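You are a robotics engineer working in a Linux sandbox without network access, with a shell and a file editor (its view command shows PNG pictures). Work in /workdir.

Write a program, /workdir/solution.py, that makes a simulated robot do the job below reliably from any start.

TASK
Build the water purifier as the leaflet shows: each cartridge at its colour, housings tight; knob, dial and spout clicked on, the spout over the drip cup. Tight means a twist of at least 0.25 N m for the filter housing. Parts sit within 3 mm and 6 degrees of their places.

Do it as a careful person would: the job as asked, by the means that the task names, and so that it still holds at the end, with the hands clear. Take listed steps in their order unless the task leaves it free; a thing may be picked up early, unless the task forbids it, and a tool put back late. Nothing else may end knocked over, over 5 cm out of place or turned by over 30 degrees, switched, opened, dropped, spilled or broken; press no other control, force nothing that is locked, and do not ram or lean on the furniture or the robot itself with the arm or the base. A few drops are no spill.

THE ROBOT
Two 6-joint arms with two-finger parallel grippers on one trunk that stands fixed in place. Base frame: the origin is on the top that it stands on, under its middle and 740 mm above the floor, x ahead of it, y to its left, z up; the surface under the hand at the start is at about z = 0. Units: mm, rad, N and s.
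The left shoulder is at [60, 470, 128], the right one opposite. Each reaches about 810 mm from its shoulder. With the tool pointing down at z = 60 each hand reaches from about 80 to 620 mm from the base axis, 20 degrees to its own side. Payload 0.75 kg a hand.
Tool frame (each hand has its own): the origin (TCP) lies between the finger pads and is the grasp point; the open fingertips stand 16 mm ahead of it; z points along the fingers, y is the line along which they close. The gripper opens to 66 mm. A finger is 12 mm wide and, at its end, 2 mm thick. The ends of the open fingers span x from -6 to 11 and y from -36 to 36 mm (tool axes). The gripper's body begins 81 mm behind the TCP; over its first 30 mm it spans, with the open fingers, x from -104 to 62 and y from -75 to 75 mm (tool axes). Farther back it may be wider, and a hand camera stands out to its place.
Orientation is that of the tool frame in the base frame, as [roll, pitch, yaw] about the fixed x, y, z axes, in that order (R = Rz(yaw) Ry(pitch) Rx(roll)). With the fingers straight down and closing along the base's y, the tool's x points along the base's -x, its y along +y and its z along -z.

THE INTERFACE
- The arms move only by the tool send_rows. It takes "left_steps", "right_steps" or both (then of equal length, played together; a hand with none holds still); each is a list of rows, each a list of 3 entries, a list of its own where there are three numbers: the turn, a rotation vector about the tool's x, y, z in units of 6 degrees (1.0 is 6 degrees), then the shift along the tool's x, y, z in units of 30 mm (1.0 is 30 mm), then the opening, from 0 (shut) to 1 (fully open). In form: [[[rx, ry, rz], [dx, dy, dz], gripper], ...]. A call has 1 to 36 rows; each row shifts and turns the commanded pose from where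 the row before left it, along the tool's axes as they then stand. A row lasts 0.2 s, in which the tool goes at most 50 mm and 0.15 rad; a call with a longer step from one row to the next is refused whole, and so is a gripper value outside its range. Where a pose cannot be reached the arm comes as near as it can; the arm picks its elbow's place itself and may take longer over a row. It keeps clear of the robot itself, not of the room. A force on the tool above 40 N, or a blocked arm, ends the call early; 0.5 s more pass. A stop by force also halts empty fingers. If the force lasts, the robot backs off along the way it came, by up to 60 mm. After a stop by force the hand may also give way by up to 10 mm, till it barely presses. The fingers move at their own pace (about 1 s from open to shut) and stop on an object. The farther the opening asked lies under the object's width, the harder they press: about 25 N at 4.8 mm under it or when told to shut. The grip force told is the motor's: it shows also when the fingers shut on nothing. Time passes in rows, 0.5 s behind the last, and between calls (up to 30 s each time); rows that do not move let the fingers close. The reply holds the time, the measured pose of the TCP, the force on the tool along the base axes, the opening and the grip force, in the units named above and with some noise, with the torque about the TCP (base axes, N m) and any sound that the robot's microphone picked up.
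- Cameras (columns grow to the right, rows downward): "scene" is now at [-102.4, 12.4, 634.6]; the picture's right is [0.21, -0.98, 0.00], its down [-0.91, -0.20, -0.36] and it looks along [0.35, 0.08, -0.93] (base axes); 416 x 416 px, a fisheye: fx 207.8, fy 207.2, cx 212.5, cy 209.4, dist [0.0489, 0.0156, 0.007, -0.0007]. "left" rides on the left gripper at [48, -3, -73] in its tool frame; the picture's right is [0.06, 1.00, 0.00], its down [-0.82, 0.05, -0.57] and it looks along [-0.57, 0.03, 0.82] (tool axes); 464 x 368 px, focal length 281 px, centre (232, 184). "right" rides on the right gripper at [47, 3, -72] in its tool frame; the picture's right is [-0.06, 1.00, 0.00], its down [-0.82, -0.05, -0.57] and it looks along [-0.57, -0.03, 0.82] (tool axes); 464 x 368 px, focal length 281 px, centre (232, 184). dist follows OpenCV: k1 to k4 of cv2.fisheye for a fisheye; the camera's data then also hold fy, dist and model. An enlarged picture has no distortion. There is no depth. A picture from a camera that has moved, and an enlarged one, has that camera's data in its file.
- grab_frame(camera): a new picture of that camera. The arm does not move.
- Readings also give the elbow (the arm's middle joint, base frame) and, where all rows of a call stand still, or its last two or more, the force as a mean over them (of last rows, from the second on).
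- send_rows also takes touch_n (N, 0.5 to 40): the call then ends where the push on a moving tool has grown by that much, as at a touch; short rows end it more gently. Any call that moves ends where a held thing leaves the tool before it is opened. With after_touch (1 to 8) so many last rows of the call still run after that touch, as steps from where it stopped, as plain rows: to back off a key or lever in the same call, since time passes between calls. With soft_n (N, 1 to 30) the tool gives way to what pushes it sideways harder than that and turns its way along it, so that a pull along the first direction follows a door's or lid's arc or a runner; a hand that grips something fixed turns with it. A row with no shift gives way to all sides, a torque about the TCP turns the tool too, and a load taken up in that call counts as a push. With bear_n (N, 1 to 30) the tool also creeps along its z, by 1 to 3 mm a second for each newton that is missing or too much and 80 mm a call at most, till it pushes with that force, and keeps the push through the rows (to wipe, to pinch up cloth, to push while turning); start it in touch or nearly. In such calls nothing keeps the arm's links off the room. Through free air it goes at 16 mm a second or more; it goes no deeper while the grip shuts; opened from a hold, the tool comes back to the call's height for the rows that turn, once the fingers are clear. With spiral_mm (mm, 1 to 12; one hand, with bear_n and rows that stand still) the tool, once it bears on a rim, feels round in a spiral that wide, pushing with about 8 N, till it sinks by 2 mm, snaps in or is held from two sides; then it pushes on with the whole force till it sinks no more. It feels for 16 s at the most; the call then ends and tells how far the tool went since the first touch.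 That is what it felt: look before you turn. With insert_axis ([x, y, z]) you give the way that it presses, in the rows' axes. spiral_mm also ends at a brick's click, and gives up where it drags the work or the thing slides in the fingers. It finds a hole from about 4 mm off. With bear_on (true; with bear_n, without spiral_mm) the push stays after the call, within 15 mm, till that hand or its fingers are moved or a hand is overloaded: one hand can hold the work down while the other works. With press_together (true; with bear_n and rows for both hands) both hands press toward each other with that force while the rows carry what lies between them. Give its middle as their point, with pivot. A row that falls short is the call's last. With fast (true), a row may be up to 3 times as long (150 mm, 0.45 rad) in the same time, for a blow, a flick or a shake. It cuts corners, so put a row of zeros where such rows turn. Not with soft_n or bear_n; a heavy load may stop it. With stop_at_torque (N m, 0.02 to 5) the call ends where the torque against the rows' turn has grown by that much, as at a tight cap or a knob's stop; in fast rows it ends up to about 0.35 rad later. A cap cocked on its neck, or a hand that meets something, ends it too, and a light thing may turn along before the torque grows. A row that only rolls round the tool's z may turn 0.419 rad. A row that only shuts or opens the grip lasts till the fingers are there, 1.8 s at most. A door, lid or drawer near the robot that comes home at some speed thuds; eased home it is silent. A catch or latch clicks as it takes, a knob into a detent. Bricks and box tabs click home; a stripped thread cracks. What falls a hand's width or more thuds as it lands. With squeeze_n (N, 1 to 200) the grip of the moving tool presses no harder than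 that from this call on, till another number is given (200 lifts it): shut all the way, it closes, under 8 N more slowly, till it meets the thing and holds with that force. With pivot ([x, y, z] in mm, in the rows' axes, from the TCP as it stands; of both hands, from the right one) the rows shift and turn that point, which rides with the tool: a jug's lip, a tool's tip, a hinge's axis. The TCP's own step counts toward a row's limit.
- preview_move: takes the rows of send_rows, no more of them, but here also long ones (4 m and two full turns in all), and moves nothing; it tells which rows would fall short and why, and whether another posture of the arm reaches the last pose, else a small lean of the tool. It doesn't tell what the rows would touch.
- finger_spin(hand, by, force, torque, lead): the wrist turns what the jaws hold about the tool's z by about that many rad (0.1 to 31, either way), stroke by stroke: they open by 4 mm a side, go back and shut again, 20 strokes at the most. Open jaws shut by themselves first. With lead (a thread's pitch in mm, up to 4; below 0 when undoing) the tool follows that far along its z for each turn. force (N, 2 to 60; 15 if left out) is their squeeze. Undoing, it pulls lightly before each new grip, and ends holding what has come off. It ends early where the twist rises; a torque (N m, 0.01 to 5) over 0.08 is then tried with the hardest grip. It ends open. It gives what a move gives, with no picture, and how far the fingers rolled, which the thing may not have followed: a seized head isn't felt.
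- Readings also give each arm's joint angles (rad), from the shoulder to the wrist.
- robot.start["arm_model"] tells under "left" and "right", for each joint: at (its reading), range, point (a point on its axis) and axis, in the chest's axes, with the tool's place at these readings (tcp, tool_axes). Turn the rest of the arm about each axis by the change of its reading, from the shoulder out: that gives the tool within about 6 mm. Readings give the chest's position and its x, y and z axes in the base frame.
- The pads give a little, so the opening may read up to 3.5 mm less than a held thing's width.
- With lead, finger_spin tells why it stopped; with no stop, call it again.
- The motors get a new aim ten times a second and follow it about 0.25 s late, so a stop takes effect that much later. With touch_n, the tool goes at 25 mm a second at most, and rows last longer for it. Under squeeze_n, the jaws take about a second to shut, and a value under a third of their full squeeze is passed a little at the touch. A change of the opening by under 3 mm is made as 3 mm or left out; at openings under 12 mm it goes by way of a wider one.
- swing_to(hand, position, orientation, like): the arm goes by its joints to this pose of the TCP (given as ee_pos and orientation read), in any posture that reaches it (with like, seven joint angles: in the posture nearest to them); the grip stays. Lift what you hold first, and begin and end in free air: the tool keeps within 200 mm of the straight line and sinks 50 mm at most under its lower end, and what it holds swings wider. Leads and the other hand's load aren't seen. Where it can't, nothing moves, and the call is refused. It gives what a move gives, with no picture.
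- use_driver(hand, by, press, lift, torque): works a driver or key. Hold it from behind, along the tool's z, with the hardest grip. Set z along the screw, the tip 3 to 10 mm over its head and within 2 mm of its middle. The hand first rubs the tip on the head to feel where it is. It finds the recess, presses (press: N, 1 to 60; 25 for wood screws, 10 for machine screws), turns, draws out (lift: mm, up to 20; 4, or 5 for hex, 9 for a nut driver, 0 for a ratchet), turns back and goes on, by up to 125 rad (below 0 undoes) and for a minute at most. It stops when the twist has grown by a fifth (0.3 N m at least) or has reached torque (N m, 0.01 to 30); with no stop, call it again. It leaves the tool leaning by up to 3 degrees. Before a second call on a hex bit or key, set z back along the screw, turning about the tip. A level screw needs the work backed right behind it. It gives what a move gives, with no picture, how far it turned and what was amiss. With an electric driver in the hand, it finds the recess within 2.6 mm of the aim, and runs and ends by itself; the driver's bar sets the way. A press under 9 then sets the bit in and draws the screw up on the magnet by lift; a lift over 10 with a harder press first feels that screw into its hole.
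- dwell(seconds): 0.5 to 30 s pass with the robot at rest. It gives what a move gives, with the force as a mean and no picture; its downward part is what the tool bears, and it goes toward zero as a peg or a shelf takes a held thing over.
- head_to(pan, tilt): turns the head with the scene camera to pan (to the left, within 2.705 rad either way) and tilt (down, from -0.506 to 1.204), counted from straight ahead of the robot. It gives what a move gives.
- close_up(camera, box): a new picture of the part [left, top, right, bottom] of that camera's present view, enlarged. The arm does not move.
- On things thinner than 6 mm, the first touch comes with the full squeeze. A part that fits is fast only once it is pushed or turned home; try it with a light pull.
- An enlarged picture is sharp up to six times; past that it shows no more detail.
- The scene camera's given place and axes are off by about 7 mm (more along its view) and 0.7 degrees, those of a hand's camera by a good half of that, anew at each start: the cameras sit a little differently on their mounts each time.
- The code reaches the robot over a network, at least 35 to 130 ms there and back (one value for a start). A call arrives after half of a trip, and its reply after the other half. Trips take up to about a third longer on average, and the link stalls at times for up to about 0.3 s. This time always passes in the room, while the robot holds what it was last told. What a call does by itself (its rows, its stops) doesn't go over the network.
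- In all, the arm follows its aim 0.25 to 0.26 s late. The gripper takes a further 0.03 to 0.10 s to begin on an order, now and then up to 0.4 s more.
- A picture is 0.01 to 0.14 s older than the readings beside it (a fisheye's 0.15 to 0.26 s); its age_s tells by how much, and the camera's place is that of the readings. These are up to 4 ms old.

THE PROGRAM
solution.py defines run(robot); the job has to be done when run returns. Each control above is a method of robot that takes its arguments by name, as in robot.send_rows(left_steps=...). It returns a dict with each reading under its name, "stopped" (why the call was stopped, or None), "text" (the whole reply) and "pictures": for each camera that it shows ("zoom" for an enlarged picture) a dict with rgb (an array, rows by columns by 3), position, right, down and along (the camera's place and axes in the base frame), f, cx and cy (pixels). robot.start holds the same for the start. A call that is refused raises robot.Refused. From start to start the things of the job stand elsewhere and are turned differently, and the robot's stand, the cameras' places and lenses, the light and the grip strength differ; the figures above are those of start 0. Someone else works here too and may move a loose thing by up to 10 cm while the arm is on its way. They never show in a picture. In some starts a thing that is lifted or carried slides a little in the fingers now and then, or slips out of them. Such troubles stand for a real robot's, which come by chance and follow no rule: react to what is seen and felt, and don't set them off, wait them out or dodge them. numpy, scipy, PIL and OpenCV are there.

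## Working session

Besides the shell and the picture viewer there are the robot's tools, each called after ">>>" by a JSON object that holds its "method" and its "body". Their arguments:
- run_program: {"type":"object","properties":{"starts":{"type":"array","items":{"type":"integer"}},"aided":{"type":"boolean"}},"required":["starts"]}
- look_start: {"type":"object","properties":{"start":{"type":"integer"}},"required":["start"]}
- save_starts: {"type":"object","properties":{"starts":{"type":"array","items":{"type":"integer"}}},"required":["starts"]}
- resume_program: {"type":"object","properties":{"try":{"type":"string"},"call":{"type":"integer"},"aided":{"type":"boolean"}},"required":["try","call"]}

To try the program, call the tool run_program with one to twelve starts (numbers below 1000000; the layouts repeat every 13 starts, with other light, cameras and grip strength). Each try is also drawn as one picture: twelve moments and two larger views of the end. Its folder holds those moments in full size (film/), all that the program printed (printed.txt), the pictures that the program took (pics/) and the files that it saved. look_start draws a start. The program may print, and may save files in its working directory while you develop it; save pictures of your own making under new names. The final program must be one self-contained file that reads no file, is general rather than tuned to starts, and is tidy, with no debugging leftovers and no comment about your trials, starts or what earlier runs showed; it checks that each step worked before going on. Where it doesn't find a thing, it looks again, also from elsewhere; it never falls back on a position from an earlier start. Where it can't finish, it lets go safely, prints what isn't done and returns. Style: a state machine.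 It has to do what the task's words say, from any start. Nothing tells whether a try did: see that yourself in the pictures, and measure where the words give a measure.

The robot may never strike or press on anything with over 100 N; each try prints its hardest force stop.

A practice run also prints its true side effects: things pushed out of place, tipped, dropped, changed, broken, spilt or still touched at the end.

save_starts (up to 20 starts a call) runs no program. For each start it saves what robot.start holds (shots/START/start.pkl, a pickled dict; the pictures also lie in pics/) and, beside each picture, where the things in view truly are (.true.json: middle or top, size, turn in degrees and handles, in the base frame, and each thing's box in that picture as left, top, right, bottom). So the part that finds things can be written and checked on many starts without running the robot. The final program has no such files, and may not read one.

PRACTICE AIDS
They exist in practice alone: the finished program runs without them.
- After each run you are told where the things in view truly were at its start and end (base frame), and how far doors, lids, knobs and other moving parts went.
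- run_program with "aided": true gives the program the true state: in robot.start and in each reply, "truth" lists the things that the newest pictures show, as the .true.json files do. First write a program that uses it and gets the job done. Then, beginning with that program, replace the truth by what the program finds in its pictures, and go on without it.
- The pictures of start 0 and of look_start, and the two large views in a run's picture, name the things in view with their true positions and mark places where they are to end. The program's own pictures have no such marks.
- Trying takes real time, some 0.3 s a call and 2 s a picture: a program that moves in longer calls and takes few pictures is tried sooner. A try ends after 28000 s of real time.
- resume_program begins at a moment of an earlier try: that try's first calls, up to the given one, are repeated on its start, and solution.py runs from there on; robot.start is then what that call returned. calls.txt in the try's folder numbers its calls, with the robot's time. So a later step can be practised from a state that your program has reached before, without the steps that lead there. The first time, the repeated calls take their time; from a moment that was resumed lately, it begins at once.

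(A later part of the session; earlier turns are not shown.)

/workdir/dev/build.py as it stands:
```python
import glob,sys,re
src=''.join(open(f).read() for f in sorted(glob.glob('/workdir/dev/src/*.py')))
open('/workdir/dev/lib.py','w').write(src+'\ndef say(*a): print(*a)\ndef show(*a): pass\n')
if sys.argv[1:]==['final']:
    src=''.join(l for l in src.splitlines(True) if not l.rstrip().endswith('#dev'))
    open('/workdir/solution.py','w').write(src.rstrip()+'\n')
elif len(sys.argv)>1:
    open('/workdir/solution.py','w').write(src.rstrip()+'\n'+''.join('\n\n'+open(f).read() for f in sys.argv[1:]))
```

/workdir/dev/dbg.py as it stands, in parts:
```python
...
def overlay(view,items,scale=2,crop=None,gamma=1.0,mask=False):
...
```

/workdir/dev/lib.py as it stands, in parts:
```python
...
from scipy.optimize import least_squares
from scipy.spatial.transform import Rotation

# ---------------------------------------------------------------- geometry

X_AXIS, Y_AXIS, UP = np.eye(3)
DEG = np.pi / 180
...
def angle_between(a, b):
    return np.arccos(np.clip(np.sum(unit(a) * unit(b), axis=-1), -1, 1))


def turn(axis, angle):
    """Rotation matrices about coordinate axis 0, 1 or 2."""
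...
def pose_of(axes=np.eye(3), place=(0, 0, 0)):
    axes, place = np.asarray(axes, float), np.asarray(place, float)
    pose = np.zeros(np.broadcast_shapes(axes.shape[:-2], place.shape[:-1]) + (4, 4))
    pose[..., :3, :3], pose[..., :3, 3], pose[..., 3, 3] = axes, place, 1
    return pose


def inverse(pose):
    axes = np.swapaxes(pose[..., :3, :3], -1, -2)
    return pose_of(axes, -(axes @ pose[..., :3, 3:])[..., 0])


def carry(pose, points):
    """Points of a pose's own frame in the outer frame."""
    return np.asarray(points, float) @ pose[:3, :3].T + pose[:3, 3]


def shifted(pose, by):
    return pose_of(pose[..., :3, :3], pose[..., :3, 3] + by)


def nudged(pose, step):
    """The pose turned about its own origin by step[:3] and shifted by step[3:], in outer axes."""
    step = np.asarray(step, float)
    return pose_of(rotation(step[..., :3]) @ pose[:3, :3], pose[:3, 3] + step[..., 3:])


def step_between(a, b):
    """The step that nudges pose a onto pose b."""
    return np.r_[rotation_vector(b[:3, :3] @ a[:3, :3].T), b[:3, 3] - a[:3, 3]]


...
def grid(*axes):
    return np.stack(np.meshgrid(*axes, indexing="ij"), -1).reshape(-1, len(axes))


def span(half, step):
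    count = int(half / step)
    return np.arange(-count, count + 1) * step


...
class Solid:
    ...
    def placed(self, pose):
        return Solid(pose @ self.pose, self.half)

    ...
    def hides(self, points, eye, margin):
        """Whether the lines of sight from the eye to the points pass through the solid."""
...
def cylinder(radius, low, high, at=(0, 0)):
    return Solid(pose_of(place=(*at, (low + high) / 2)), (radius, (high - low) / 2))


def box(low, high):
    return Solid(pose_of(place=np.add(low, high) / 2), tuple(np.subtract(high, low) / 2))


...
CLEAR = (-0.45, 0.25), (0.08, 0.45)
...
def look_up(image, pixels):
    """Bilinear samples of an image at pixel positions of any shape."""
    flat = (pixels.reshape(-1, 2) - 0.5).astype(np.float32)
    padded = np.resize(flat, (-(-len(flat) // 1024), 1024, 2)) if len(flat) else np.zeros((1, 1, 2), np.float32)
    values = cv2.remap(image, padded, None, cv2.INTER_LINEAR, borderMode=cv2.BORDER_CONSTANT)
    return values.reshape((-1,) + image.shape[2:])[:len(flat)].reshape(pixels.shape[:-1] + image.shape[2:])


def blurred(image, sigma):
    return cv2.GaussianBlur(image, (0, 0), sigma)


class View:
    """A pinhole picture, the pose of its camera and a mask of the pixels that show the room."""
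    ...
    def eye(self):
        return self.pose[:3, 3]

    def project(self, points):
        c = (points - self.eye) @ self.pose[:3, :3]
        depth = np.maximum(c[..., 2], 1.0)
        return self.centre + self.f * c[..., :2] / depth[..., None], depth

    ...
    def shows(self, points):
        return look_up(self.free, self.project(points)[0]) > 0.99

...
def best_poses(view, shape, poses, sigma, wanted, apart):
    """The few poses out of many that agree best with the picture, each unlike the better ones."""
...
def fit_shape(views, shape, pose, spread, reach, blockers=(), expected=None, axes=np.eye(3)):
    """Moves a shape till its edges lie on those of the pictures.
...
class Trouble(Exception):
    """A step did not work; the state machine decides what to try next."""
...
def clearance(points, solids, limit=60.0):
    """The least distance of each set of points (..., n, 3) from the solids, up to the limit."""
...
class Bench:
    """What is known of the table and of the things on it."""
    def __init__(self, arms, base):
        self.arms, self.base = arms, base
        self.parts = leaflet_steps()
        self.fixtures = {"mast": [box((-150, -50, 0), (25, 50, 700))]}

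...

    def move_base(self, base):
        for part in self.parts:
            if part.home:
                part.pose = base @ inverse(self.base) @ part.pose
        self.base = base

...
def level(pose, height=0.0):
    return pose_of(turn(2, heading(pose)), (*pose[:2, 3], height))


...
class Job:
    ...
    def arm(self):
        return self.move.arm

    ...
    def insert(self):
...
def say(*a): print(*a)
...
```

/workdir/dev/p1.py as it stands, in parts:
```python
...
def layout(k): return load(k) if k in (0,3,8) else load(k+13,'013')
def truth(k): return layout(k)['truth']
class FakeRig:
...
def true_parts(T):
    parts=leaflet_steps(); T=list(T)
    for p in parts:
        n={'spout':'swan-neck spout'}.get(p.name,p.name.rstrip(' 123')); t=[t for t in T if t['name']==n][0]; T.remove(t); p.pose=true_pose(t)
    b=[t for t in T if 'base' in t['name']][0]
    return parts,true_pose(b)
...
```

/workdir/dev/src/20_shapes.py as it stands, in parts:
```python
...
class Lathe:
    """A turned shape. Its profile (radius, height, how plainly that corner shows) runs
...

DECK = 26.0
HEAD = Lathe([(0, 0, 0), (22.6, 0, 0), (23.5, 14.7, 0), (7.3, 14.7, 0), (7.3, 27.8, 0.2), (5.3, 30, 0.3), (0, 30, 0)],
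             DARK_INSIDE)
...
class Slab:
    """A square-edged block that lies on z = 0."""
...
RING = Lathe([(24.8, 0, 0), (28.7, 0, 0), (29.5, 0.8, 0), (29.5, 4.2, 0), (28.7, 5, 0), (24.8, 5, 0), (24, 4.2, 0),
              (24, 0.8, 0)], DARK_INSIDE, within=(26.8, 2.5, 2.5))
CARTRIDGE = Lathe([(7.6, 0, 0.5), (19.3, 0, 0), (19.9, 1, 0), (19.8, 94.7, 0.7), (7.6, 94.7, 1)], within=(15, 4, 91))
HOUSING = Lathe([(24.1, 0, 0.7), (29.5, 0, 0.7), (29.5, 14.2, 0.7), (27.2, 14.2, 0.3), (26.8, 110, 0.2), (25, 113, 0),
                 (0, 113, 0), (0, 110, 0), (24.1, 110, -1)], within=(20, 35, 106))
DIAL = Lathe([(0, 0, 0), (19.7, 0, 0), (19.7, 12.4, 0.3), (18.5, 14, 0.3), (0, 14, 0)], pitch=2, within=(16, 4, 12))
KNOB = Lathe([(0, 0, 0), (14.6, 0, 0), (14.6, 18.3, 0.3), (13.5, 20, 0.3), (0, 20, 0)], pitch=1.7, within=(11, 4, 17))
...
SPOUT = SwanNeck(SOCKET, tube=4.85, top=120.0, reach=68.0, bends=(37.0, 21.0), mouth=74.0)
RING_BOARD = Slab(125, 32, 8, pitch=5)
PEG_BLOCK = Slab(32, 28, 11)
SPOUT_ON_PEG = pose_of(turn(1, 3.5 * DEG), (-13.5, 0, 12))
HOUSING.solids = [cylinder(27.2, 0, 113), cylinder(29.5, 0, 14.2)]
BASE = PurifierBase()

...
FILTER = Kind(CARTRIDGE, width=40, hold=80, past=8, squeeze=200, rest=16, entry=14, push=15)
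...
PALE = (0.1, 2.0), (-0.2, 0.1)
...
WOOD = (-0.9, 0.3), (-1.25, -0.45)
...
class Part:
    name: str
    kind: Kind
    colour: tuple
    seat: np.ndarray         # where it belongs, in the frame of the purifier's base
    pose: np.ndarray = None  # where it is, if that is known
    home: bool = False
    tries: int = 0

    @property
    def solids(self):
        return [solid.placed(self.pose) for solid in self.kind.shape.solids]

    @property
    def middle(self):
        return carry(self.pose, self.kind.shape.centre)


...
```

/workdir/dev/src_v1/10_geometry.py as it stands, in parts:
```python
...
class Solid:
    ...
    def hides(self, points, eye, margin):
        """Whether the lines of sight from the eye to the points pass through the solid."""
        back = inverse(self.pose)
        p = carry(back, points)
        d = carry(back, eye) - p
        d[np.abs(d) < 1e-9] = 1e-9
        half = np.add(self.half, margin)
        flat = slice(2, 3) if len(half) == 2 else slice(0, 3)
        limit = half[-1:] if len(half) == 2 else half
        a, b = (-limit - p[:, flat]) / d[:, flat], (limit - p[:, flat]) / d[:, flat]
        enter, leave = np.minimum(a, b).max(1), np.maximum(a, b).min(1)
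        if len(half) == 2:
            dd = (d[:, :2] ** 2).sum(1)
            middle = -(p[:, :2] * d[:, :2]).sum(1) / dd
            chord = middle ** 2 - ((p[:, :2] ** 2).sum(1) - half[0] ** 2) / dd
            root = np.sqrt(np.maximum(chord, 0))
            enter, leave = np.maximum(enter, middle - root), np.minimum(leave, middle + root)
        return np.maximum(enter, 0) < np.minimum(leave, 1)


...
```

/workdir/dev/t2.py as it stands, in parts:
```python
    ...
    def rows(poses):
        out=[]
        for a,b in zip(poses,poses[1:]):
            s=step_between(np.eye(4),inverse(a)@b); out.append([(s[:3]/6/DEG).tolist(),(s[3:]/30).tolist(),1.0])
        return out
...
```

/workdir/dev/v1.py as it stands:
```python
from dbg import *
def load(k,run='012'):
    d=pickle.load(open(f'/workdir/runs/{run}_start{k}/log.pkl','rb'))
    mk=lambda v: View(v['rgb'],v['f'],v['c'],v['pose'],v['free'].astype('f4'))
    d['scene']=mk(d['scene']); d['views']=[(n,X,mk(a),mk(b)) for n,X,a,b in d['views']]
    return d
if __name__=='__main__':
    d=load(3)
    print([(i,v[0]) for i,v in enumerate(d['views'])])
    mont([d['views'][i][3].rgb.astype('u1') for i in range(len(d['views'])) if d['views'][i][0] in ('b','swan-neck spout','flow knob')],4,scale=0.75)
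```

View /tmp/a.png

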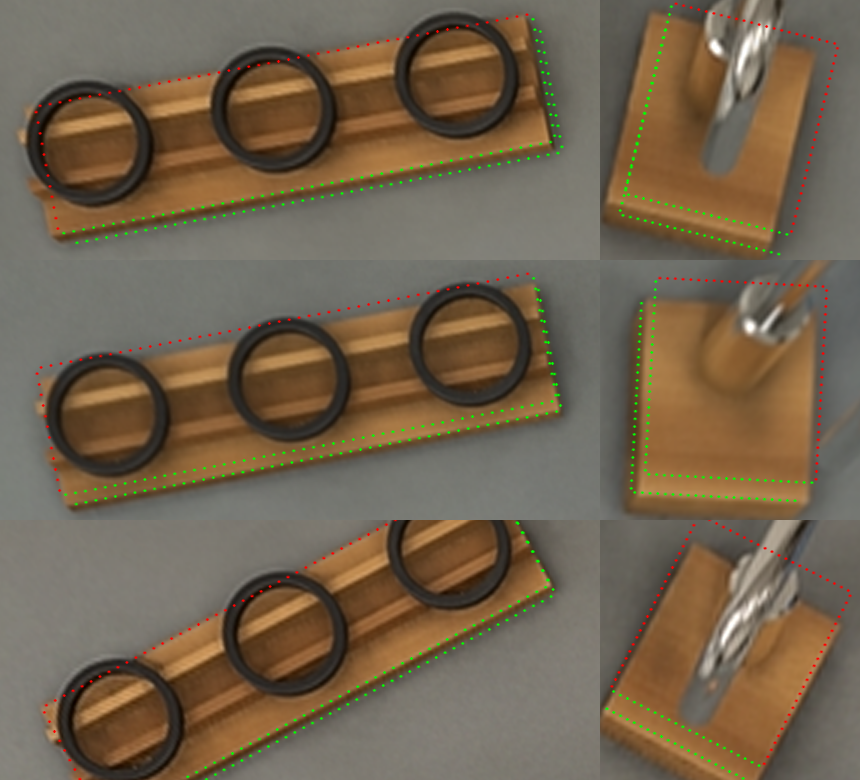

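```bash
cd /workdir/dev; python3 - <<'E'
p='src/20_shapes.py'; s=open(p).read()
s=s.replace("RING_BOARD = Slab(125, 32, 8, pitch=5)","RING_BOARD = Slab(125, 30.5, 7, pitch=5)").replace("PEG_BLOCK = Slab(32, 28, 11)","PEG_BLOCK = Slab(32, 28, 10)")
s=s.replace("HOUSING.solids =","RIBS = 14.0  # the height at which the rings lie on their board\nRING_BOARD.solids.append(box((-125, -16, 0), (125, 16, RIBS - 1)))\nHOUSING.solids =")
open(p,'w').write(s)
E
cat > src/65_scan.py <<'E'
# ---------------------------------------------------------- finding things

def tones(view):
    """Per pixel: how much lighter and how much bluer it is than the bare table around it."""
    small = np.log(cv2.resize(view.rgb, None, fx=1 / 8, fy=1 / 8, interpolation=cv2.INTER_AREA).clip(4))
    shown = cv2.resize(view.free, small.shape[1::-1], interpolation=cv2.INTER_AREA)[..., None]
    table = np.median(small[shown[..., 0] > 0.9], axis=0)
    for reach, width in ((30, 0.2), (16, 0.1), (9, 0.06), (6, 0.05)):
        off = small - table
        unlike = (off ** 2 + 8 * (off - off.mean(2, keepdims=True)) ** 2).mean(2, keepdims=True)
        weight = shown * np.exp(-unlike / width ** 2)
        table = table + blurred(weight * off, reach) / (blurred(weight, reach)[..., None] + 0.01)
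    tone = np.log(blurred(view.rgb, 1.0).clip(4)) - cv2.resize(table, view.rgb.shape[1::-1])
    return np.dstack([tone.mean(2), tone[..., 2] - tone[..., 0]]).astype(np.float32)


def turned(pose, step, limit=360):
    return pose_of(turn(2, np.arange(0, limit, step) * DEG)) @ pose


def postures(shape):
    """The ways in which a shape can rest on a level top over the origin, the most usual one first."""
    def resting(axes, height):
        return pose_of(axes, UP * height - axes @ shape.centre)

    if shape is SPOUT:
        return [turned(resting(turn(1, 3 * DEG) @ turn(0, side * np.pi / 2) @ turn(1, -np.pi / 2), 7.5), 6)
                for side in (-1, 1)]
    upright, inverted = (resting(turn(0, angle), shape.height / 2)[None] for angle in (0, np.pi))
    lying = turned(resting(turn(1, np.pi / 2), shape.radius - 1), 7.5, 180 if shape is CARTRIDGE else 360)
    return {RING: [upright], CARTRIDGE: [upright, lying], HOUSING: [lying, upright, inverted]}.get(
        shape, [upright, inverted, lying])


class Scan:
    """A picture of the table in which the things of the job are looked for."""
    spots = grid(np.arange(20, 700, 2.5), np.arange(-640, 641, 2.5))

    def __init__(self, view, bench, blockers):
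        self.view, self.bench, self.blockers = view, bench, blockers
        self.tones = tones(view)
        self.places = np.c_[self.spots, bench.floor(self.spots)]

    def coloured(self, colour):
        low, high = zip(*colour)
        return (cv2.inRange(self.tones, low, high) > 0) * self.view.free

    def seen(self, points, solids):
        """Which of the points the picture shows."""
        seen = self.view.shows(points)
        for solid in solids:
            seen &= ~solid.hides(points, self.view.eye, 0.0)
        return seen

    def judge(self, shape, colour, pose, others):
        """Fits a shape near a pose. Returns how well it matches (at most 1) and the fit."""
        solids = self.blockers + others
        fit = fit_shape([self.view], shape, pose, [0.004, 0.004, 0.08, 5, 5, 0.5], 4, solids)
        samples = carry(fit.pose, shape.samples)
        seen = self.seen(samples, solids)
        if not seen.any() or clearance(samples, solids) < -4:
            return 0.0, fit
        share = look_up(self.coloured(colour), self.view.project(samples[seen])[0]).mean()
        return fit.found * min(share / 0.75, 1) * min(fit.visible / 0.7, 1) ** 0.5, fit

    def search(self, shape, colour, ways, others, places=None):
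        """The best match of a shape that rests in one of the given ways at one of the places."""
        places = self.places if places is None else places
        mask = self.coloured(colour)
        near = blurred(mask, 0.7 * shape.radius * self.view.f / self.view.eye[2])
        centres = places + UP * carry(ways[0], shape.centre)[2]
        keep = look_up(near, self.view.project(centres)[0]) > 0.06
        keep[keep] = clearance(centres[keep, None], self.blockers + others) > 0
        poses = []
        for way in ways:
            pixels = self.view.project(places[keep, None] + carry(way, shape.samples[::2]))[0]
            poses.append(shifted(way, places[keep][look_up(mask, pixels).mean(1) > 0.4]))
        guesses = best_poses(self.view, shape, np.concatenate(poses), 1.5 if len(ways) == 1 else 2.0, 12, 6)
        return max((self.judge(shape, colour, pose, others) for pose in guesses),
                   key=lambda match: match[0], default=(0.0, None))

    def find_leaflet(self):
        """The leaflet as a leaning card and the stand behind it, by its lower edge."""
        bright = cv2.morphologyEx(self.coloured(PALE), cv2.MORPH_OPEN, np.ones((3, 3))).astype(np.uint8)
        outline = self.view.project(carry(self.bench.base, grid((-166, 166), (-79, 79), (0, DECK))))[0]
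        cv2.fillConvexPoly(bright, cv2.convexHull(outline.astype(np.int32)), 0)
        _, labels, stats, _ = cv2.connectedComponentsWithStats(bright)
        card = labels == 1 + np.argmax((stats[1:, cv2.CC_STAT_TOP] < 8) * stats[1:, cv2.CC_STAT_AREA])
        columns = np.flatnonzero(card.any(0))
        rays = self.view.rays(np.c_[columns, len(card) - card[::-1, columns].argmax(0)])
        edge = self.view.eye - rays * self.view.eye[2] / rays[:, 2:]
        slope, offset = theilslopes(edge[:, 0], edge[:, 1])[:2]
        offset = np.median(edge[:, 0] - slope * edge[:, 1])
        edge = edge[np.abs(edge[:, 0] - slope * edge[:, 1] - offset) < 6, 1]
        middle, half = (edge.min() + edge.max()) / 2, np.ptp(edge) / 2 + 5
        foot = pose_of(turn(2, -np.arctan(slope)), (offset + slope * middle, middle, 0))
        return [box((0, -half, -5), (150, half, 320)).placed(foot @ pose_of(turn(1, 30 * DEG)))]

    def find_base(self):
        """Follows the base if it has been shifted."""
        bench = self.bench
        for steps in (np.zeros((1, 6)), grid([0], [0], span(0.5, 0.025), span(120, 4), span(120, 4), [0])):
            for pose in best_poses(self.view, BASE, nudged(bench.base, steps), 2.5, 3, 10):
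                on_it = [solid.placed(pose @ inverse(bench.base))
                         for part in bench.parts if part.home for solid in part.solids]
                fit = fit_shape([self.view], BASE, pose, [0.002, 0.002, 0.03, 6, 6, 0.5], 6, on_it + self.blockers)
                if fit.found > 0.55:
                    if np.linalg.norm(step_between(bench.base, fit.pose) * (150, 150, 150, 1, 1, 1)) > 4:
                        bench.move_base(level(fit.pose))
                    return
        raise Trouble("the base is not to be seen")

    def find_stand(self, shape):
        """Finds the rings' board or the spout's block, unless it is still where it was."""
        stands = self.bench.stands
        known = stands.pop(shape, None)
        others = self.bench.solids(*(part for part in self.bench.parts if not part.home))
        if known is None or self.judge(shape, WOOD, known, others)[0] < 0.25:
            score, fit = self.search(shape, WOOD, turned(np.eye(4), 4, 180), others, self.places[::3] * (1, 1, 0))
            known = fit.pose if score > 0.25 else known
        if known is not None:
            stands[shape] = known
        self.places = np.c_[self.spots, self.bench.floor(self.spots)]

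    def still_there(self, part):
        """Whether a part lies where it is thought to, or may lie hidden there."""
        others = self.bench.solids(part)
        score, fit = self.judge(part.kind.shape, part.colour, part.pose, others)
        hidden = self.seen(carry(part.pose, part.kind.shape.samples), self.blockers + others).mean() < 0.5
        return hidden or score > 0.35 and np.linalg.norm(step_between(part.pose, fit.pose)[3:]) < 8

    def find_part(self, part):
        """Looks for a part all over the picture."""
        shape, others = part.kind.shape, self.bench.solids(part)
        searches = [(ways, None) for ways in postures(shape)]
        if shape is SPOUT and PEG_BLOCK in self.bench.stands:
            around = self.bench.stands[PEG_BLOCK][:3, 3] + grid(span(24, 2), span(24, 2), [0])
            searches.insert(0, (turned(pose_of(SPOUT_ON_PEG[:3, :3], UP * SPOUT_ON_PEG[2, 3]), 5), around))
        best = 0.4
        for i, (ways, places) in enumerate(searches):
            score, fit = self.search(shape, part.colour, ways, others, places)
            say('   search', part.name, i, '%.2f' % score, fit and (fit.pose[:3, 3], round(fit.found, 2), round(fit.visible, 2)))  #dev
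            if score > best:
                best, part.pose = score + 0.08 * (i == 0), fit.pose
            if best > 0.8:
                break

    def find_parts(self):
        """Checks the loose parts that are known and looks for the others, the tall ones first."""
        loose = [part for part in self.bench.parts if not part.home]
        for part in loose:
            if part.pose is not None and not self.still_there(part):
                part.pose = None
        for part in sorted(loose, key=lambda part: (part.kind is not FILTER, -part.kind.shape.size)):
            if part.pose is None:
                self.find_part(part)


E
python3 - <<'E'
p='/workdir/dev/src/55_bench.py'; s=open(p).read()
a=s.index("        self.fixtures = {"); b=s.index("    def move_base")
s=s[:a]+'''        self.stands = {}  # the poses of the rings' board and of the spout's block
        self.fixtures = [box((-150, -50, 0), (25, 50, 700))]
        self.fixtures += [cylinder(118, 0, 20, arm.told_shoulder[:2]) for arm in arms]
        self.fixtures += [cylinder(70, 0, 160, arm.told_shoulder[:2]) for arm in arms]

    def solids(self, *without):
        solids = [solid.placed(pose) for shape, pose in [(BASE, self.base), *self.stands.items()]
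                  for solid in shape.solids]
        return solids + self.fixtures + [solid for part in self.parts
                                         if part.pose is not None and part not in without for solid in part.solids]

    def floor(self, spots):
        """The height of the top on which a thing would lie at each of the spots."""
        heights = np.zeros(len(spots))
        for shape, pose, height in ((BASE, self.base, DECK), (RING_BOARD, self.stands.get(RING_BOARD), RIBS)):
            if pose is not None:
                heights[(np.abs((spots - pose[:2, 3]) @ pose[:2, :2]) < shape.half).all(1)] = height
        return heights

'''+s[b:]
open(p,'w').write(s)
p='/workdir/dev/src/10_geometry.py'; s=open(p).read()
s=s.replace("from scipy.spatial.transform import Rotation\n","from scipy.spatial.transform import Rotation\nfrom scipy.stats import theilslopes\n")
open(p,'w').write(s)
p='/workdir/dev/src/65_scan.py'; s=open(p).read()
s=s.replace("slope, offset = theilslopes(edge[:, 0], edge[:, 1])[:2]\n        offset = np.median(edge[:, 0] - slope * edge[:, 1])\n","slope = theilslopes(edge[:, 0], edge[:, 1])[0]\n        offset = np.median(edge[:, 0] - slope * edge[:, 1])\n")
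open(p,'w').write(s)
E
python3 build.py; cat > d1.py <<'E'
from p1 import *
import lib
V='-v' in sys.argv
if not V: lib.say=lambda *a:0
rig=FakeRig(st)
for k in [int(a) for a in sys.argv[1:] if a!='-v']:
    v=layout(k)['scene']; tp,B=true_parts(truth(k)); t0=time.time()
    fb=fit_shape([v],BASE,B,[.002,.002,.03,6,6,.5],8); bench=Bench(rig.arms,level(fb.pose)); sc=Scan(v,bench,[])
    bench.fixtures+=sc.find_leaflet(); sc.find_base(); sc.find_stand(RING_BOARD); sc.find_stand(PEG_BLOCK); t1=time.time(); sc.find_parts(); t2=time.time()
    out=[]
    for p in bench.parts:
        if p.pose is None: out.append(p.name+' NONE'); continue
        c=[q for q in tp if q.name.rstrip(' 123')==p.name.rstrip(' 123')]; q=min(c,key=lambda q:np.linalg.norm(q.middle-p.middle))
        e=np.linalg.norm(q.middle-p.middle); a=angle_between(q.pose[:3,2],p.pose[:3,2])/DEG if p.kind.shape.round else np.linalg.norm(step_between(q.pose,p.pose)[:3])/DEG
        s=sc.judge(p.kind.shape,p.colour,p.pose,bench.solids(p))[0]
        out.append('%d'%(s*100)+('' if e<7 and a<6 else '(%s e%.0f a%.0f)'%(p.name,e,a)))
    L=bench.fixtures[-1]
    print(k,'base%.2f'%fb.found,len(bench.stands),'leaf',carry(L.pose,(-75,0,-157))[:2].round(),round(L.half[1]),' '.join(out),'t %.0f %.0f'%(t1-t0,t2-t1),flush=True)
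E
export OMP_NUM_THREADS=1; python3 d1.py 0 1 2 3 4 5 6 > /tmp/o1 2>&1 & python3 d1.py 7 8 9 10 11 12 > /tmp/o2 2>&1; wait; cat /tmp/o1 /tmp/o2
```

```text
0 base0.89 0 leaf [570.  73.] 218 sealing ring 1 NONE sealing ring 2 NONE sealing ring 3 NONE sediment cartridge NONE carbon cartridge NONE membrane cartridge NONE filter housing 2 NONE filter housing 1 NONE filter housing 3 NONE month dial NONE flow knob NONE drip cup NONE drip grille NONE spout collar NONE spout NONE t 1 40
1 base0.86 0 leaf [573.   3.] 218 sealing ring 1 NONE sealing ring 2 NONE sealing ring 3 NONE sediment cartridge NONE carbon cartridge NONE membrane cartridge NONE filter housing 2 NONE filter housing 1 NONE filter housing 3 NONE month dial NONE flow knob NONE drip cup NONE drip grille NONE spout collar NONE spout NONE t 1 36
2 base0.89 0 leaf [503. -29.] 217 sealing ring 1 NONE sealing ring 2 NONE sealing ring 3 NONE sediment cartridge NONE carbon cartridge NONE membrane cartridge NONE filter housing 2 NONE filter housing 1 NONE filter housing 3 NONE month dial NONE flow knob NONE drip cup NONE drip grille NONE spout collar NONE spout NONE t 1 38
3 base0.88 0 leaf [570.  95.] 217 sealing ring 1 NONE sealing ring 2 NONE sealing ring 3 NONE sediment cartridge NONE carbon cartridge NONE membrane cartridge NONE filter housing 2 NONE filter housing 1 NONE filter housing 3 NONE month dial NONE flow knob NONE drip cup NONE drip grille NONE spout collar NONE spout NONE t 1 40
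4 base0.89 0 leaf [508.  75.] 218 sealing ring 1 NONE sealing ring 2 NONE sealing ring 3 NONE sediment cartridge NONE carbon cartridge NONE membrane cartridge NONE filter housing 2 NONE filter housing 1 NONE filter housing 3 NONE month dial NONE flow knob NONE drip cup NONE drip grille NONE spout collar NONE spout NONE t 1 40
5 base0.89 0 leaf [544.   9.] 217 sealing ring 1 NONE sealing ring 2 NONE sealing ring 3 NONE sediment cartridge NONE carbon cartridge NONE membrane cartridge NONE filter housing 2 NONE filter housing 1 NONE filter housing 3 NONE month dial NONE flow knob NONE drip cup NONE drip grille NONE spout collar NONE spout NONE t 1 39
6 base0.89 0 leaf [555. -60.] 218 sealing ring 1 NONE sealing ring 2 NONE sealing ring 3 NONE sediment cartridge NONE carbon cartridge NONE membrane cartridge NONE filter housing 2 NONE filter housing 1 NONE filter housing 3 NONE month dial NONE flow knob NONE drip cup NONE drip grille NONE spout collar NONE spout NONE t 1 37
7 base0.87 0 leaf [570.  72.] 218 sealing ring 1 NONE sealing ring 2 NONE sealing ring 3 NONE sediment cartridge NONE carbon cartridge NONE membrane cartridge NONE filter housing 2 NONE filter housing 1 NONE filter housing 3 NONE month dial NONE flow knob NONE drip cup NONE drip grille NONE spout collar NONE spout NONE t 1 42
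8 base0.90 0 leaf [511.  -1.] 216 sealing ring 1 NONE sealing ring 2 NONE sealing ring 3 NONE sediment cartridge NONE carbon cartridge NONE membrane cartridge NONE filter housing 2 NONE filter housing 1 NONE filter housing 3 NONE month dial NONE flow knob NONE drip cup NONE drip grille NONE spout collar NONE spout NONE t 1 39
9 base0.86 0 leaf [560. -26.] 218 sealing ring 1 NONE sealing ring 2 NONE sealing ring 3 NONE sediment cartridge NONE carbon cartridge NONE membrane cartridge NONE filter housing 2 NONE filter housing 1 NONE filter housing 3 NONE month dial NONE flow knob NONE drip cup NONE drip grille NONE spout collar NONE spout NONE t 1 35
10 base0.89 0 leaf [555.  84.] 216 sealing ring 1 NONE sealing ring 2 NONE sealing ring 3 NONE sediment cartridge NONE carbon cartridge NONE membrane cartridge NONE filter housing 2 NONE filter housing 1 NONE filter housing 3 NONE month dial NONE flow knob NONE drip cup NONE drip grille NONE spout collar NONE spout NONE t 1 40
11 base0.89 0 leaf [508.  27.] 216 sealing ring 1 NONE sealing ring 2 NONE sealing ring 3 NONE sediment cartridge NONE carbon cartridge NONE membrane cartridge NONE filter housing 2 NONE filter housing 1 NONE filter housing 3 NONE month dial NONE flow knob NONE drip cup NONE drip grille NONE spout collar NONE spout NONE t 1 40
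12 base0.85 0 leaf [ 562. -121.] 218 sealing ring 1 NONE sealing ring 2 NONE sealing ring 3 NONE sediment cartridge NONE carbon cartridge NONE membrane cartridge NONE filter housing 2 NONE filter housing 1 NONE filter housing 3 NONE month dial NONE flow knob NONE drip cup NONE drip grille NONE spout collar NONE spout NONE t 1 39
```

```bash
cd /workdir/dev; python3 - <<'E'
p='src/10_geometry.py'; s=open(p).read()
s=s.replace("return np.maximum(enter, 0) < np.minimum(leave, 1)","return (np.maximum(enter, 0) < leave) & (leave < 1)")
open(p,'w').write(s)
p='src/55_bench.py'; s=open(p).read()
s=s.replace("self.fixtures = [box((-150, -50, 0), (25, 50, 700))]","self.fixtures = [box((-150, -50, 0), (25, 50, 700)), cylinder(62, 0, 20)]")
open(p,'w').write(s)
E
python3 build.py; export OMP_NUM_THREADS=1; python3 d1.py 0 1 2 3 4 5 6 > /tmp/o1 2>&1 & python3 d1.py 7 8 9 10 11 12 > /tmp/o2 2>&1; wait; cat /tmp/o1 /tmp/o2 | cut -c1-400
```

```text
0 base0.89 2 leaf [570.  73.] 218 94(sealing ring 1 e8 a0) 90(sealing ring 2 e8 a0) 91 98(sediment cartridge e9 a1) 98(carbon cartridge e11 a1) 98(membrane cartridge e8 a1) 80(filter housing 2 e8 a1) 69(filter housing 1 e10 a2) 73(filter housing 3 e12 a0) 89(month dial e8 a0) 92(flow knob e7 a0) 77(drip cup e7 a0) 94(drip grille e10 a0) 79(spout collar e942 a90) 75 t 1 19
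1 base0.86 2 leaf [573.   3.] 218 95 93 92 98 98 96 79 75 72 87 89 83 92 69 58 t 1 32
2 base0.89 2 leaf [503. -29.] 217 95 92(sealing ring 2 e9 a0) 91(sealing ring 3 e8 a0) 98 98 92(membrane cartridge e7 a0) 79(filter housing 2 e9 a1) 82(filter housing 1 e9 a1) 65 86 80 79 83 65(spout collar e7 a0) 56 t 1 33
3 base0.88 2 leaf [570.  95.] 217 93(sealing ring 1 e9 a0) 92(sealing ring 2 e11 a0) 93(sealing ring 3 e8 a0) 94(sediment cartridge e7 a1) 98 95 80(filter housing 2 e8 a1) 68(filter housing 1 e10 a2) 57 89 93 73(drip cup e9 a0) 81 71(spout collar e9 a0) 68 t 1 29
4 base0.89 2 leaf [508.  75.] 218 93(sealing ring 1 e10 a0) 93(sealing ring 2 e10 a0) 92(sealing ring 3 e10 a0) 94(sediment cartridge e7 a1) 98(carbon cartridge e9 a0) 99(membrane cartridge e9 a0) 76(filter housing 2 e8 a2) 62(filter housing 1 e8 a0) 48 85(month dial e8 a0) 90(flow knob e8 a0) 70(drip cup e9 a0) 91(drip grille e10 a0) 75(spout collar e9 a0) 70(spout e7 a1) t 1 34
5 base0.89 2 leaf [544.   9.] 217 95 93 94 97 99 93 81 76 71 88 87 73 95 78 69 t 1 23
6 base0.89 2 leaf [555. -60.] 218 94(sealing ring 1 e9 a0) 94(sealing ring 2 e8 a0) 92 95 98 97 85 81 76 87 93 82 76 75 61 t 1 24
7 base0.87 2 leaf [570.  72.] 218 92 92 92 99 98 93 79 73 55(filter housing 3 e49 a90) 91 92 70 92 71 82 t 2 16
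8 base0.90 2 leaf [511.  -1.] 216 93 88 90 99(sediment cartridge e11 a1) 98(carbon cartridge e20 a1) 96(membrane cartridge e14 a1) 83(filter housing 2 e14 a1) 75(filter housing 1 e9 a2) 62(filter housing 3 e22 a0) 89(month dial e9 a0) 89(flow knob e7 a0) 85(drip cup e16 a0) 91 76 72(spout e10 a1) t 1 27
9 base0.86 2 leaf [560. -26.] 218 94 95 93 97 98 97 82(filter housing 2 e8 a0) 78(filter housing 1 e7 a1) 70 89 93 72(drip cup e16 a90) 86(drip grille e8 a0) 72(spout collar e7 a0) 53 t 1 38
10 base0.89 2 leaf [555.  84.] 216 90(sealing ring 1 e11 a0) 91(sealing ring 2 e9 a0) 90(sealing ring 3 e10 a0) 98 98 93 70(filter housing 2 e7 a1) 73 67 89 92 84(drip cup e3 a180) 84(drip grille e7 a0) 73(spout collar e10 a0) 77 t 1 14
11 base0.89 2 leaf [508.  27.] 216 94 94 95 98 98 95 84 81 74 91 89 81 92 77 67 t 2 27
12 base0.85 2 leaf [ 562. -121.] 218 96 94 92 98(sediment cartridge e8 a1) 98(carbon cartridge e8 a0) 94 73 65 52(filter housing 3 e46 a90) 88 94 73 91 75 55 t 1 28
```

```bash
cd /workdir/dev; export OMP_NUM_THREADS=1; python3 d1.py -v 0 7 | grep -E "collar|housing 3|cup" | cut -c1-150 | grep search & python3 d1.py -v 9 12 | grep -E "housing 3|cup" | cut -c1-150| grep search; wait; python3 - <<'E'
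from p1 import *
for k in (7,12,8): print([(t['centre'],t['yaw']) for t in truth(k) if 'housing' in t['name']])
cv2.imwrite('/tmp/a.jpg',np.hstack([layout(k)['scene'].rgb[:380,720:1240].clip(0,255).astype('u1') for k in (7,12)])[...,::-1])
E
cat t3.py | head -20; grep -n "scene" ../runs/013_start14/solution.py | tail
```

```text
   search filter housing 3 0 0.56 (array([ 474.41, -282.92,   28.19]), np.float64(0.56), np.float64(0.86))
   search filter housing 3 1 0.73 (array([ 485.49, -288.27,    0.14]), np.float64(0.73), np.float64(0.77))
   search filter housing 3 2 0.46 (array([ 481.06, -286.61,  113.08]), np.float64(0.46), np.float64(0.89))
   search drip cup 0 0.78 (array([ 193.17, -221.1 ,   -0.03]), np.float64(0.8), np.float64(1.0))
   search spout collar 0 0.72 (array([245.37, 270.33,  -0.03]), np.float64(0.72), np.float64(1.0))
   search spout collar 1 0.63 (array([244.26, 269.57,   9.95]), np.float64(0.63), np.float64(1.0))
   search spout collar 2 0.86 (array([ 504.33, -644.82,   16.95]), np.float64(0.86), np.float64(1.0))
   search filter housing 3 0 0.55 (array([ 449.85, -349.25,   28.47]), np.float64(0.55), np.float64(1.0))
   search filter housing 3 1 0.60 (array([ 457.71, -353.96,    0.12]), np.float64(0.6), np.float64(0.91))
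   search filter housing 3 2 0.35 (array([ 476.  , -366.13,  113.34]), np.float64(0.35), np.float64(1.0))
   search drip cup 0 0.68 (array([ 196.46, -194.75,   -0.07]), np.float64(0.8), np.float64(1.0))
   search drip cup 1 0.66 (array([ 199.15, -192.14,   22.  ]), np.float64(0.74), np.float64(1.0))
   search drip cup 2 0.00 (array([279.81, -20.77,  52.  ]), np.float64(0.51), np.float64(0.9))
   search spout collar 0 0.72 (array([228.3 , 379.37,  -0.02]), np.float64(0.72), np.float64(1.0))
   search filter housing 3 0 0.44 (array([ 435.28, -209.95,   28.49]), np.float64(0.44), np.float64(1.0))
   search filter housing 3 1 0.70 (array([ 350.54, -174.56,   -0.33]), np.float64(0.7), np.float64(1.0))
   search filter housing 3 2 0.38 (array([ 344.1 , -172.11,  112.96]), np.float64(0.45), np.float64(1.0))
   search drip cup 0 0.64 (array([ 241.43, -279.11,    0.01]), np.float64(0.65), np.float64(1.0))
   search drip cup 1 0.69 (array([ 243.72, -286.43,   21.94]), np.float64(0.69), np.float64(1.0))
   search drip cup 2 0.72 (array([ 222.34, -267.97,   25.91]), np.float64(0.76), np.float64(1.0))
   search filter housing 3 0 0.53 (array([ 410.43, -380.35,   28.01]), np.float64(0.53), np.float64(1.0))
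   search filter housing 3 1 0.55 (array([ 419.  , -386.48,    0.22]), np.float64(0.55), np.float64(1.0))
   search filter housing 3 2 0.35 (array([ 429.2 , -392.95,  113.03]), np.float64(0.35), np.float64(1.0))
   search drip cup 0 0.74 (array([ 159.66, -217.97,   -0.05]), np.float64(0.84), np.float64(1.0))
[([502.0, -117.0, 29.0], -102.0), ([623.0, -239.0, 29.0], -51.0), ([463.0, -360.0, 57.0], -124.0)]
[([475.0, -279.0, 29.0], -10.0), ([427.0, -392.0, 57.0], -115.0), ([573.0, -452.0, 29.0], -19.0)]
[([383.0, -158.0, 29.0], -57.0), ([429.0, -303.0, 29.0], 160.0), ([444.0, -401.0, 57.0], -96.0)]
def run(robot):
    robot=Spy(robot); rig,head,cal=calibrate(robot)
    out={'scene':keep(head.look()),'views':[],'base':cal.base}
    seen={}
    for pan in (0,.6,-.6):
        head.turn_to(pan,1.0)
        for t in robot.truth: seen[t['name'],tuple(t['centre'])]=t
    out['truth']=list(seen.values())
    pickle.dump(out,open('log.pkl','wb'))
1092:        self.wide = self.rig.robot.grab_frame(camera="scene")["pictures"]["scene"]
1113:            picture = self.rig.robot.close_up(camera="scene", box=window)["pictures"]["zoom"]
1294:    out={'scene':keep(head.look()),'views':[],'base':cal.base}
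```

View /tmp/a.jpg

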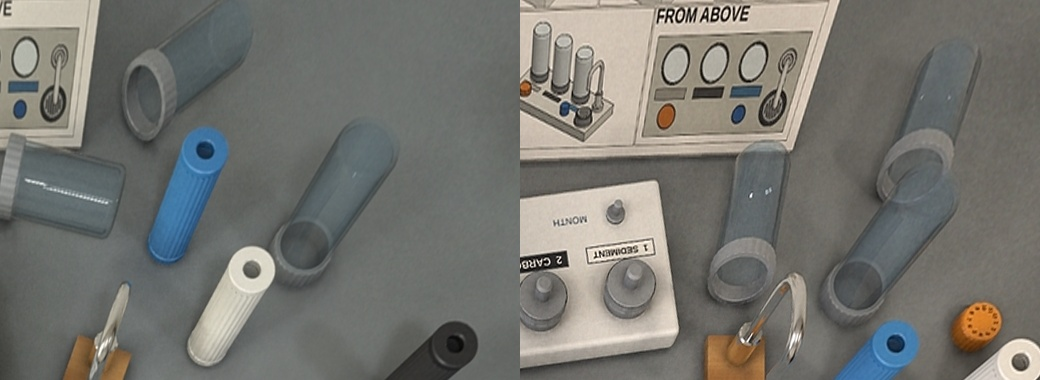

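```bash
cd /workdir/dev; cat > d2.py <<'E'
from p1 import *
import lib
lib.say=lambda *a:0
rig=FakeRig(st); rows=[]
for k,c in ((7,(463,-360)),(12,(427,-392)),(12,(475,-279))):
    v=layout(k)['scene']; tp,B=true_parts(truth(k)); bench=Bench(rig.arms,B); sc=Scan(v,bench,[])
    pl=np.c_[np.array(c)+grid(span(70,2.5),span(70,2.5)),np.zeros(57*57)]; row=[]
    for ways in postures(HOUSING)[:2]:
        s,f=sc.search(HOUSING,CLEAR,ways,[],pl); print(k,s,f.found); 
        w=View(np.dstack([sc.tones[...,0]*300+128,sc.tones[...,0]*300+128,sc.tones[...,1]*600+128]),v.f,v.centre,v.pose)
        row.append(overlay(w,[(HOUSING,f.pose)],2,crop=400)[:,50:350])
    rows.append(np.vstack(row))
cv2.imwrite('/tmp/a.jpg',np.hstack(rows)[...,::-1],[1,92])
E
python3 d2.py
```

```text
7 0.5511381715552328 0.5511381715552328
7 0.5636825790966244 0.5636825790966244
12 0.5287609613801325 0.5287609613801325
12 0.5387573868755183 0.5387573868755183
12 0.7023708743665018 0.7023708743665018
12 0.2008519029082952 0.2284452006545771
```

View /tmp/a.jpg

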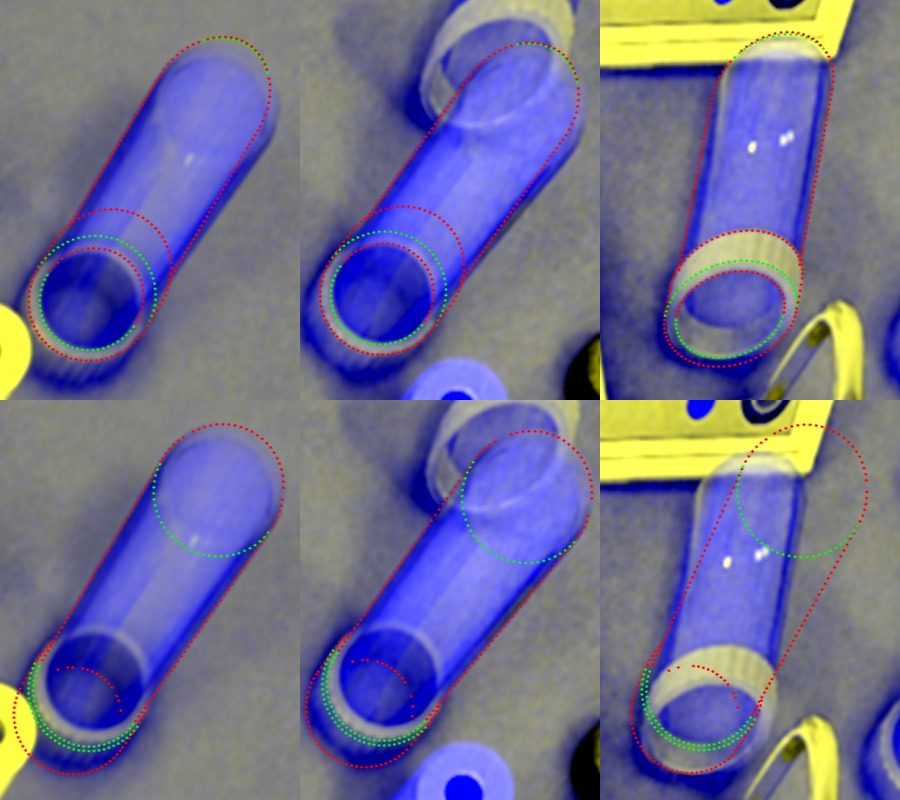

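```bash
cd /workdir/dev; python3 - <<'E'
p='src/20_shapes.py'; s=open(p).read()
s=s.replace('''DECK = 26.0
''','''class ClearLathe(Lathe):
    """A clear turned shape on an opaque nut, whose edges show through it."""

    def __init__(self, profile, nut, within):
        super().__init__(profile, within=within)
        self.nut = nut
        self.solids = [cylinder(self.profile[3, 0], 0, self.height)] + nut.solids

    def edges(self, eye):
        rows = super().edges(eye)
        rows[rows[:, 2] >= self.height - 3, 9] *= 0.3
        return np.concatenate([rows[rows[:, 2] > self.nut.height + 1], self.nut.edges(eye)])


DECK = 26.0
''')
a=s.index("HOUSING = Lathe("); b=s.index("DIAL = Lathe")
s=s[:a]+'''NUT = Lathe([(24.1, 0, 0.7), (29.5, 0, 0.7), (29.5, 14.2, 0.7), (24.1, 14.2, 1)])
HOUSING = ClearLathe([(24.1, 0, 0), (29.5, 0, 0), (29.5, 14.2, 0), (27.2, 14.2, 0), (26.8, 110, 0.2), (25, 113, 0),
                      (0, 113, 0), (0, 110, 0), (24.1, 110, -1)], NUT, within=(20, 35, 106))
'''+s[b:]
s=s.replace("HOUSING.solids = [cylinder(27.2, 0, 113), cylinder(29.5, 0, 14.2)]\n","")
s=s.replace("    tries: int = 0\n","    tumbled: bool = False    # whether it may have fallen\n    tries: int = 0\n")
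open(p,'w').write(s)
p='src/65_scan.py'; s=open(p).read()
a=s.index("def postures"); b=s.index("class Scan")
s=s[:a]+'''def postures(shape):
    """The ways in which a shape rests on a level top over the origin: as it is laid out, and after a fall."""
    def resting(axes, height):
        return pose_of(axes, UP * height - axes @ shape.centre)

    if shape is SPOUT:
        return [], [turned(resting(turn(1, 3 * DEG) @ turn(0, side * np.pi / 2) @ turn(1, -np.pi / 2), 7.5), 6)
                    for side in (-1, 1)]
    upright, inverted = (resting(turn(0, angle), shape.height / 2)[None] for angle in (0, np.pi))
    lying = turned(resting(turn(1, np.pi / 2), shape.radius - 1), 7.5, 180 if shape is CARTRIDGE else 360)
    return {RING: ([upright], []), CARTRIDGE: ([upright], [lying]), HOUSING: ([lying, upright], [inverted])}.get(
        shape, ([upright], [inverted, lying]))


'''+s[b:]
a=s.index("        searches = [(ways, None)"); b=s.index("    def find_parts")
s=s[:a]+'''        usual, fallen = ([(ways, None) for ways in group] for group in postures(shape))
        if shape is SPOUT and PEG_BLOCK in self.bench.stands:
            around = self.bench.stands[PEG_BLOCK][:3, 3] + grid(span(24, 2), span(24, 2), [0])
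            usual = [(turned(pose_of(SPOUT_ON_PEG[:3, :3], UP * SPOUT_ON_PEG[2, 3]), 5), around)]
        best = 0.4
        for searches, needed in ((usual, 0.42), (fallen, 0.55)):
            for ways, places in searches if part.tumbled or part.pose is None else ():
                score, fit = self.search(shape, part.colour, ways, others, places)
                say('   search', part.name, '%.2f' % score, fit and (fit.pose[:3, 3], round(fit.pose[2, 2]), float(round(fit.found, 2)), float(round(fit.visible, 2))))  #dev
                if score > max(best, needed):
                    best, part.pose = score, fit.pose

'''+s[b:]
s=s.replace("for ways, places in searches if part.tumbled or part.pose is None else ():","if part.pose is not None and not part.tumbled:\n                break\n            for ways, places in searches:")
s=s.replace("np.arange(-640, 641, 2.5)","np.arange(-620, 621, 2.5)")
open(p,'w').write(s)
E
python3 build.py; sed -i 's/postures(HOUSING)\[:2\]/postures(HOUSING)[0]/' d2.py; python3 d2.py
python3 - <<'E'
s=open('/workdir/dev/d1.py').read()
s=s.replace("    out=[]\n","    out=[]; fix=bench.base@inverse(B)\n    for q in tp: q.pose=fix@q.pose\n").replace("e<7","e<8")
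open('/workdir/dev/d1.py','w').write(s)
E
export OMP_NUM_THREADS=1; python3 d1.py 0 1 2 3 4 5 6 > /tmp/o1 2>&1 & python3 d1.py 7 8 9 10 11 12 > /tmp/o2 2>&1; wait; cat /tmp/o1 /tmp/o2 | cut -c1-400
```

```text
7 0.527503931875537 0.527503931875537
7 0.6361508899415506 0.6361508899415506
12 0.512360225485582 0.512360225485582
12 0.6309297317201253 0.6309297317201253
12 0.6908865241390211 0.6908865241390211
12 0.2397825458485857 0.25476895401503397
0 base0.89 2 leaf [570.  73.] 218 94 90 91 98 98(carbon cartridge e9 a1) 98 76 69 62 89 92 77 94 72 75 t 2 12
1 base0.86 2 leaf [573.   3.] 218 95 93 92 98 98 96 85 64 57 87 89 83 92 69 58 t 1 12
2 base0.89 2 leaf [503. -29.] 217 95 92 91 98 98 92 76 67 62 86 80 79 83 65 56 t 2 13
3 base0.88 2 leaf [570.  95.] 217 94 92 93 94 98 95 81 73 62 89 93 73 81 71 68 t 2 14
4 base0.89 2 leaf [508.  75.] 218 93 93 92 94 98 99 84 68 49 85 90 70 91 75 71 t 2 17
5 base0.89 2 leaf [544.   9.] 217 95 93 94 97 99 93 81 68 67 88 87 73 95 78 69 t 2 21
6 base0.89 2 leaf [555. -60.] 218 94 94 93 95 98 97 70 70 67 87 93 82 76 75 61 t 7 23
7 base0.87 2 leaf [570.  72.] 218 92 92 92 99 98 93 82 78 54(filter housing 3 e9 a0) 91 92 70 92 71 82 t 2 12
8 base0.90 2 leaf [511.  -1.] 216 93 88 90 99 98(carbon cartridge e9 a1) 96 81 69(filter housing 1 e8 a1) 66 89 89 85 91 76 72 t 2 14
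9 base0.86 2 leaf [560. -26.] 218 94 95 93 97 98 97 80 71 65 89 93 62 86 72 53 t 2 13
10 base0.89 2 leaf [555.  84.] 216 90 91 90 98 98 93 75 54 48 89 92 67 84 73 77 t 2 14
11 base0.89 2 leaf [508.  27.] 216 94 94 95 98 98 95 66 64 64 91 89 81 92 77 67 t 2 21
12 base0.85 2 leaf [ 562. -121.] 218 96 94 92 98 98 94 70 62 66 88 94 73 91 75 56 t 3 25
```

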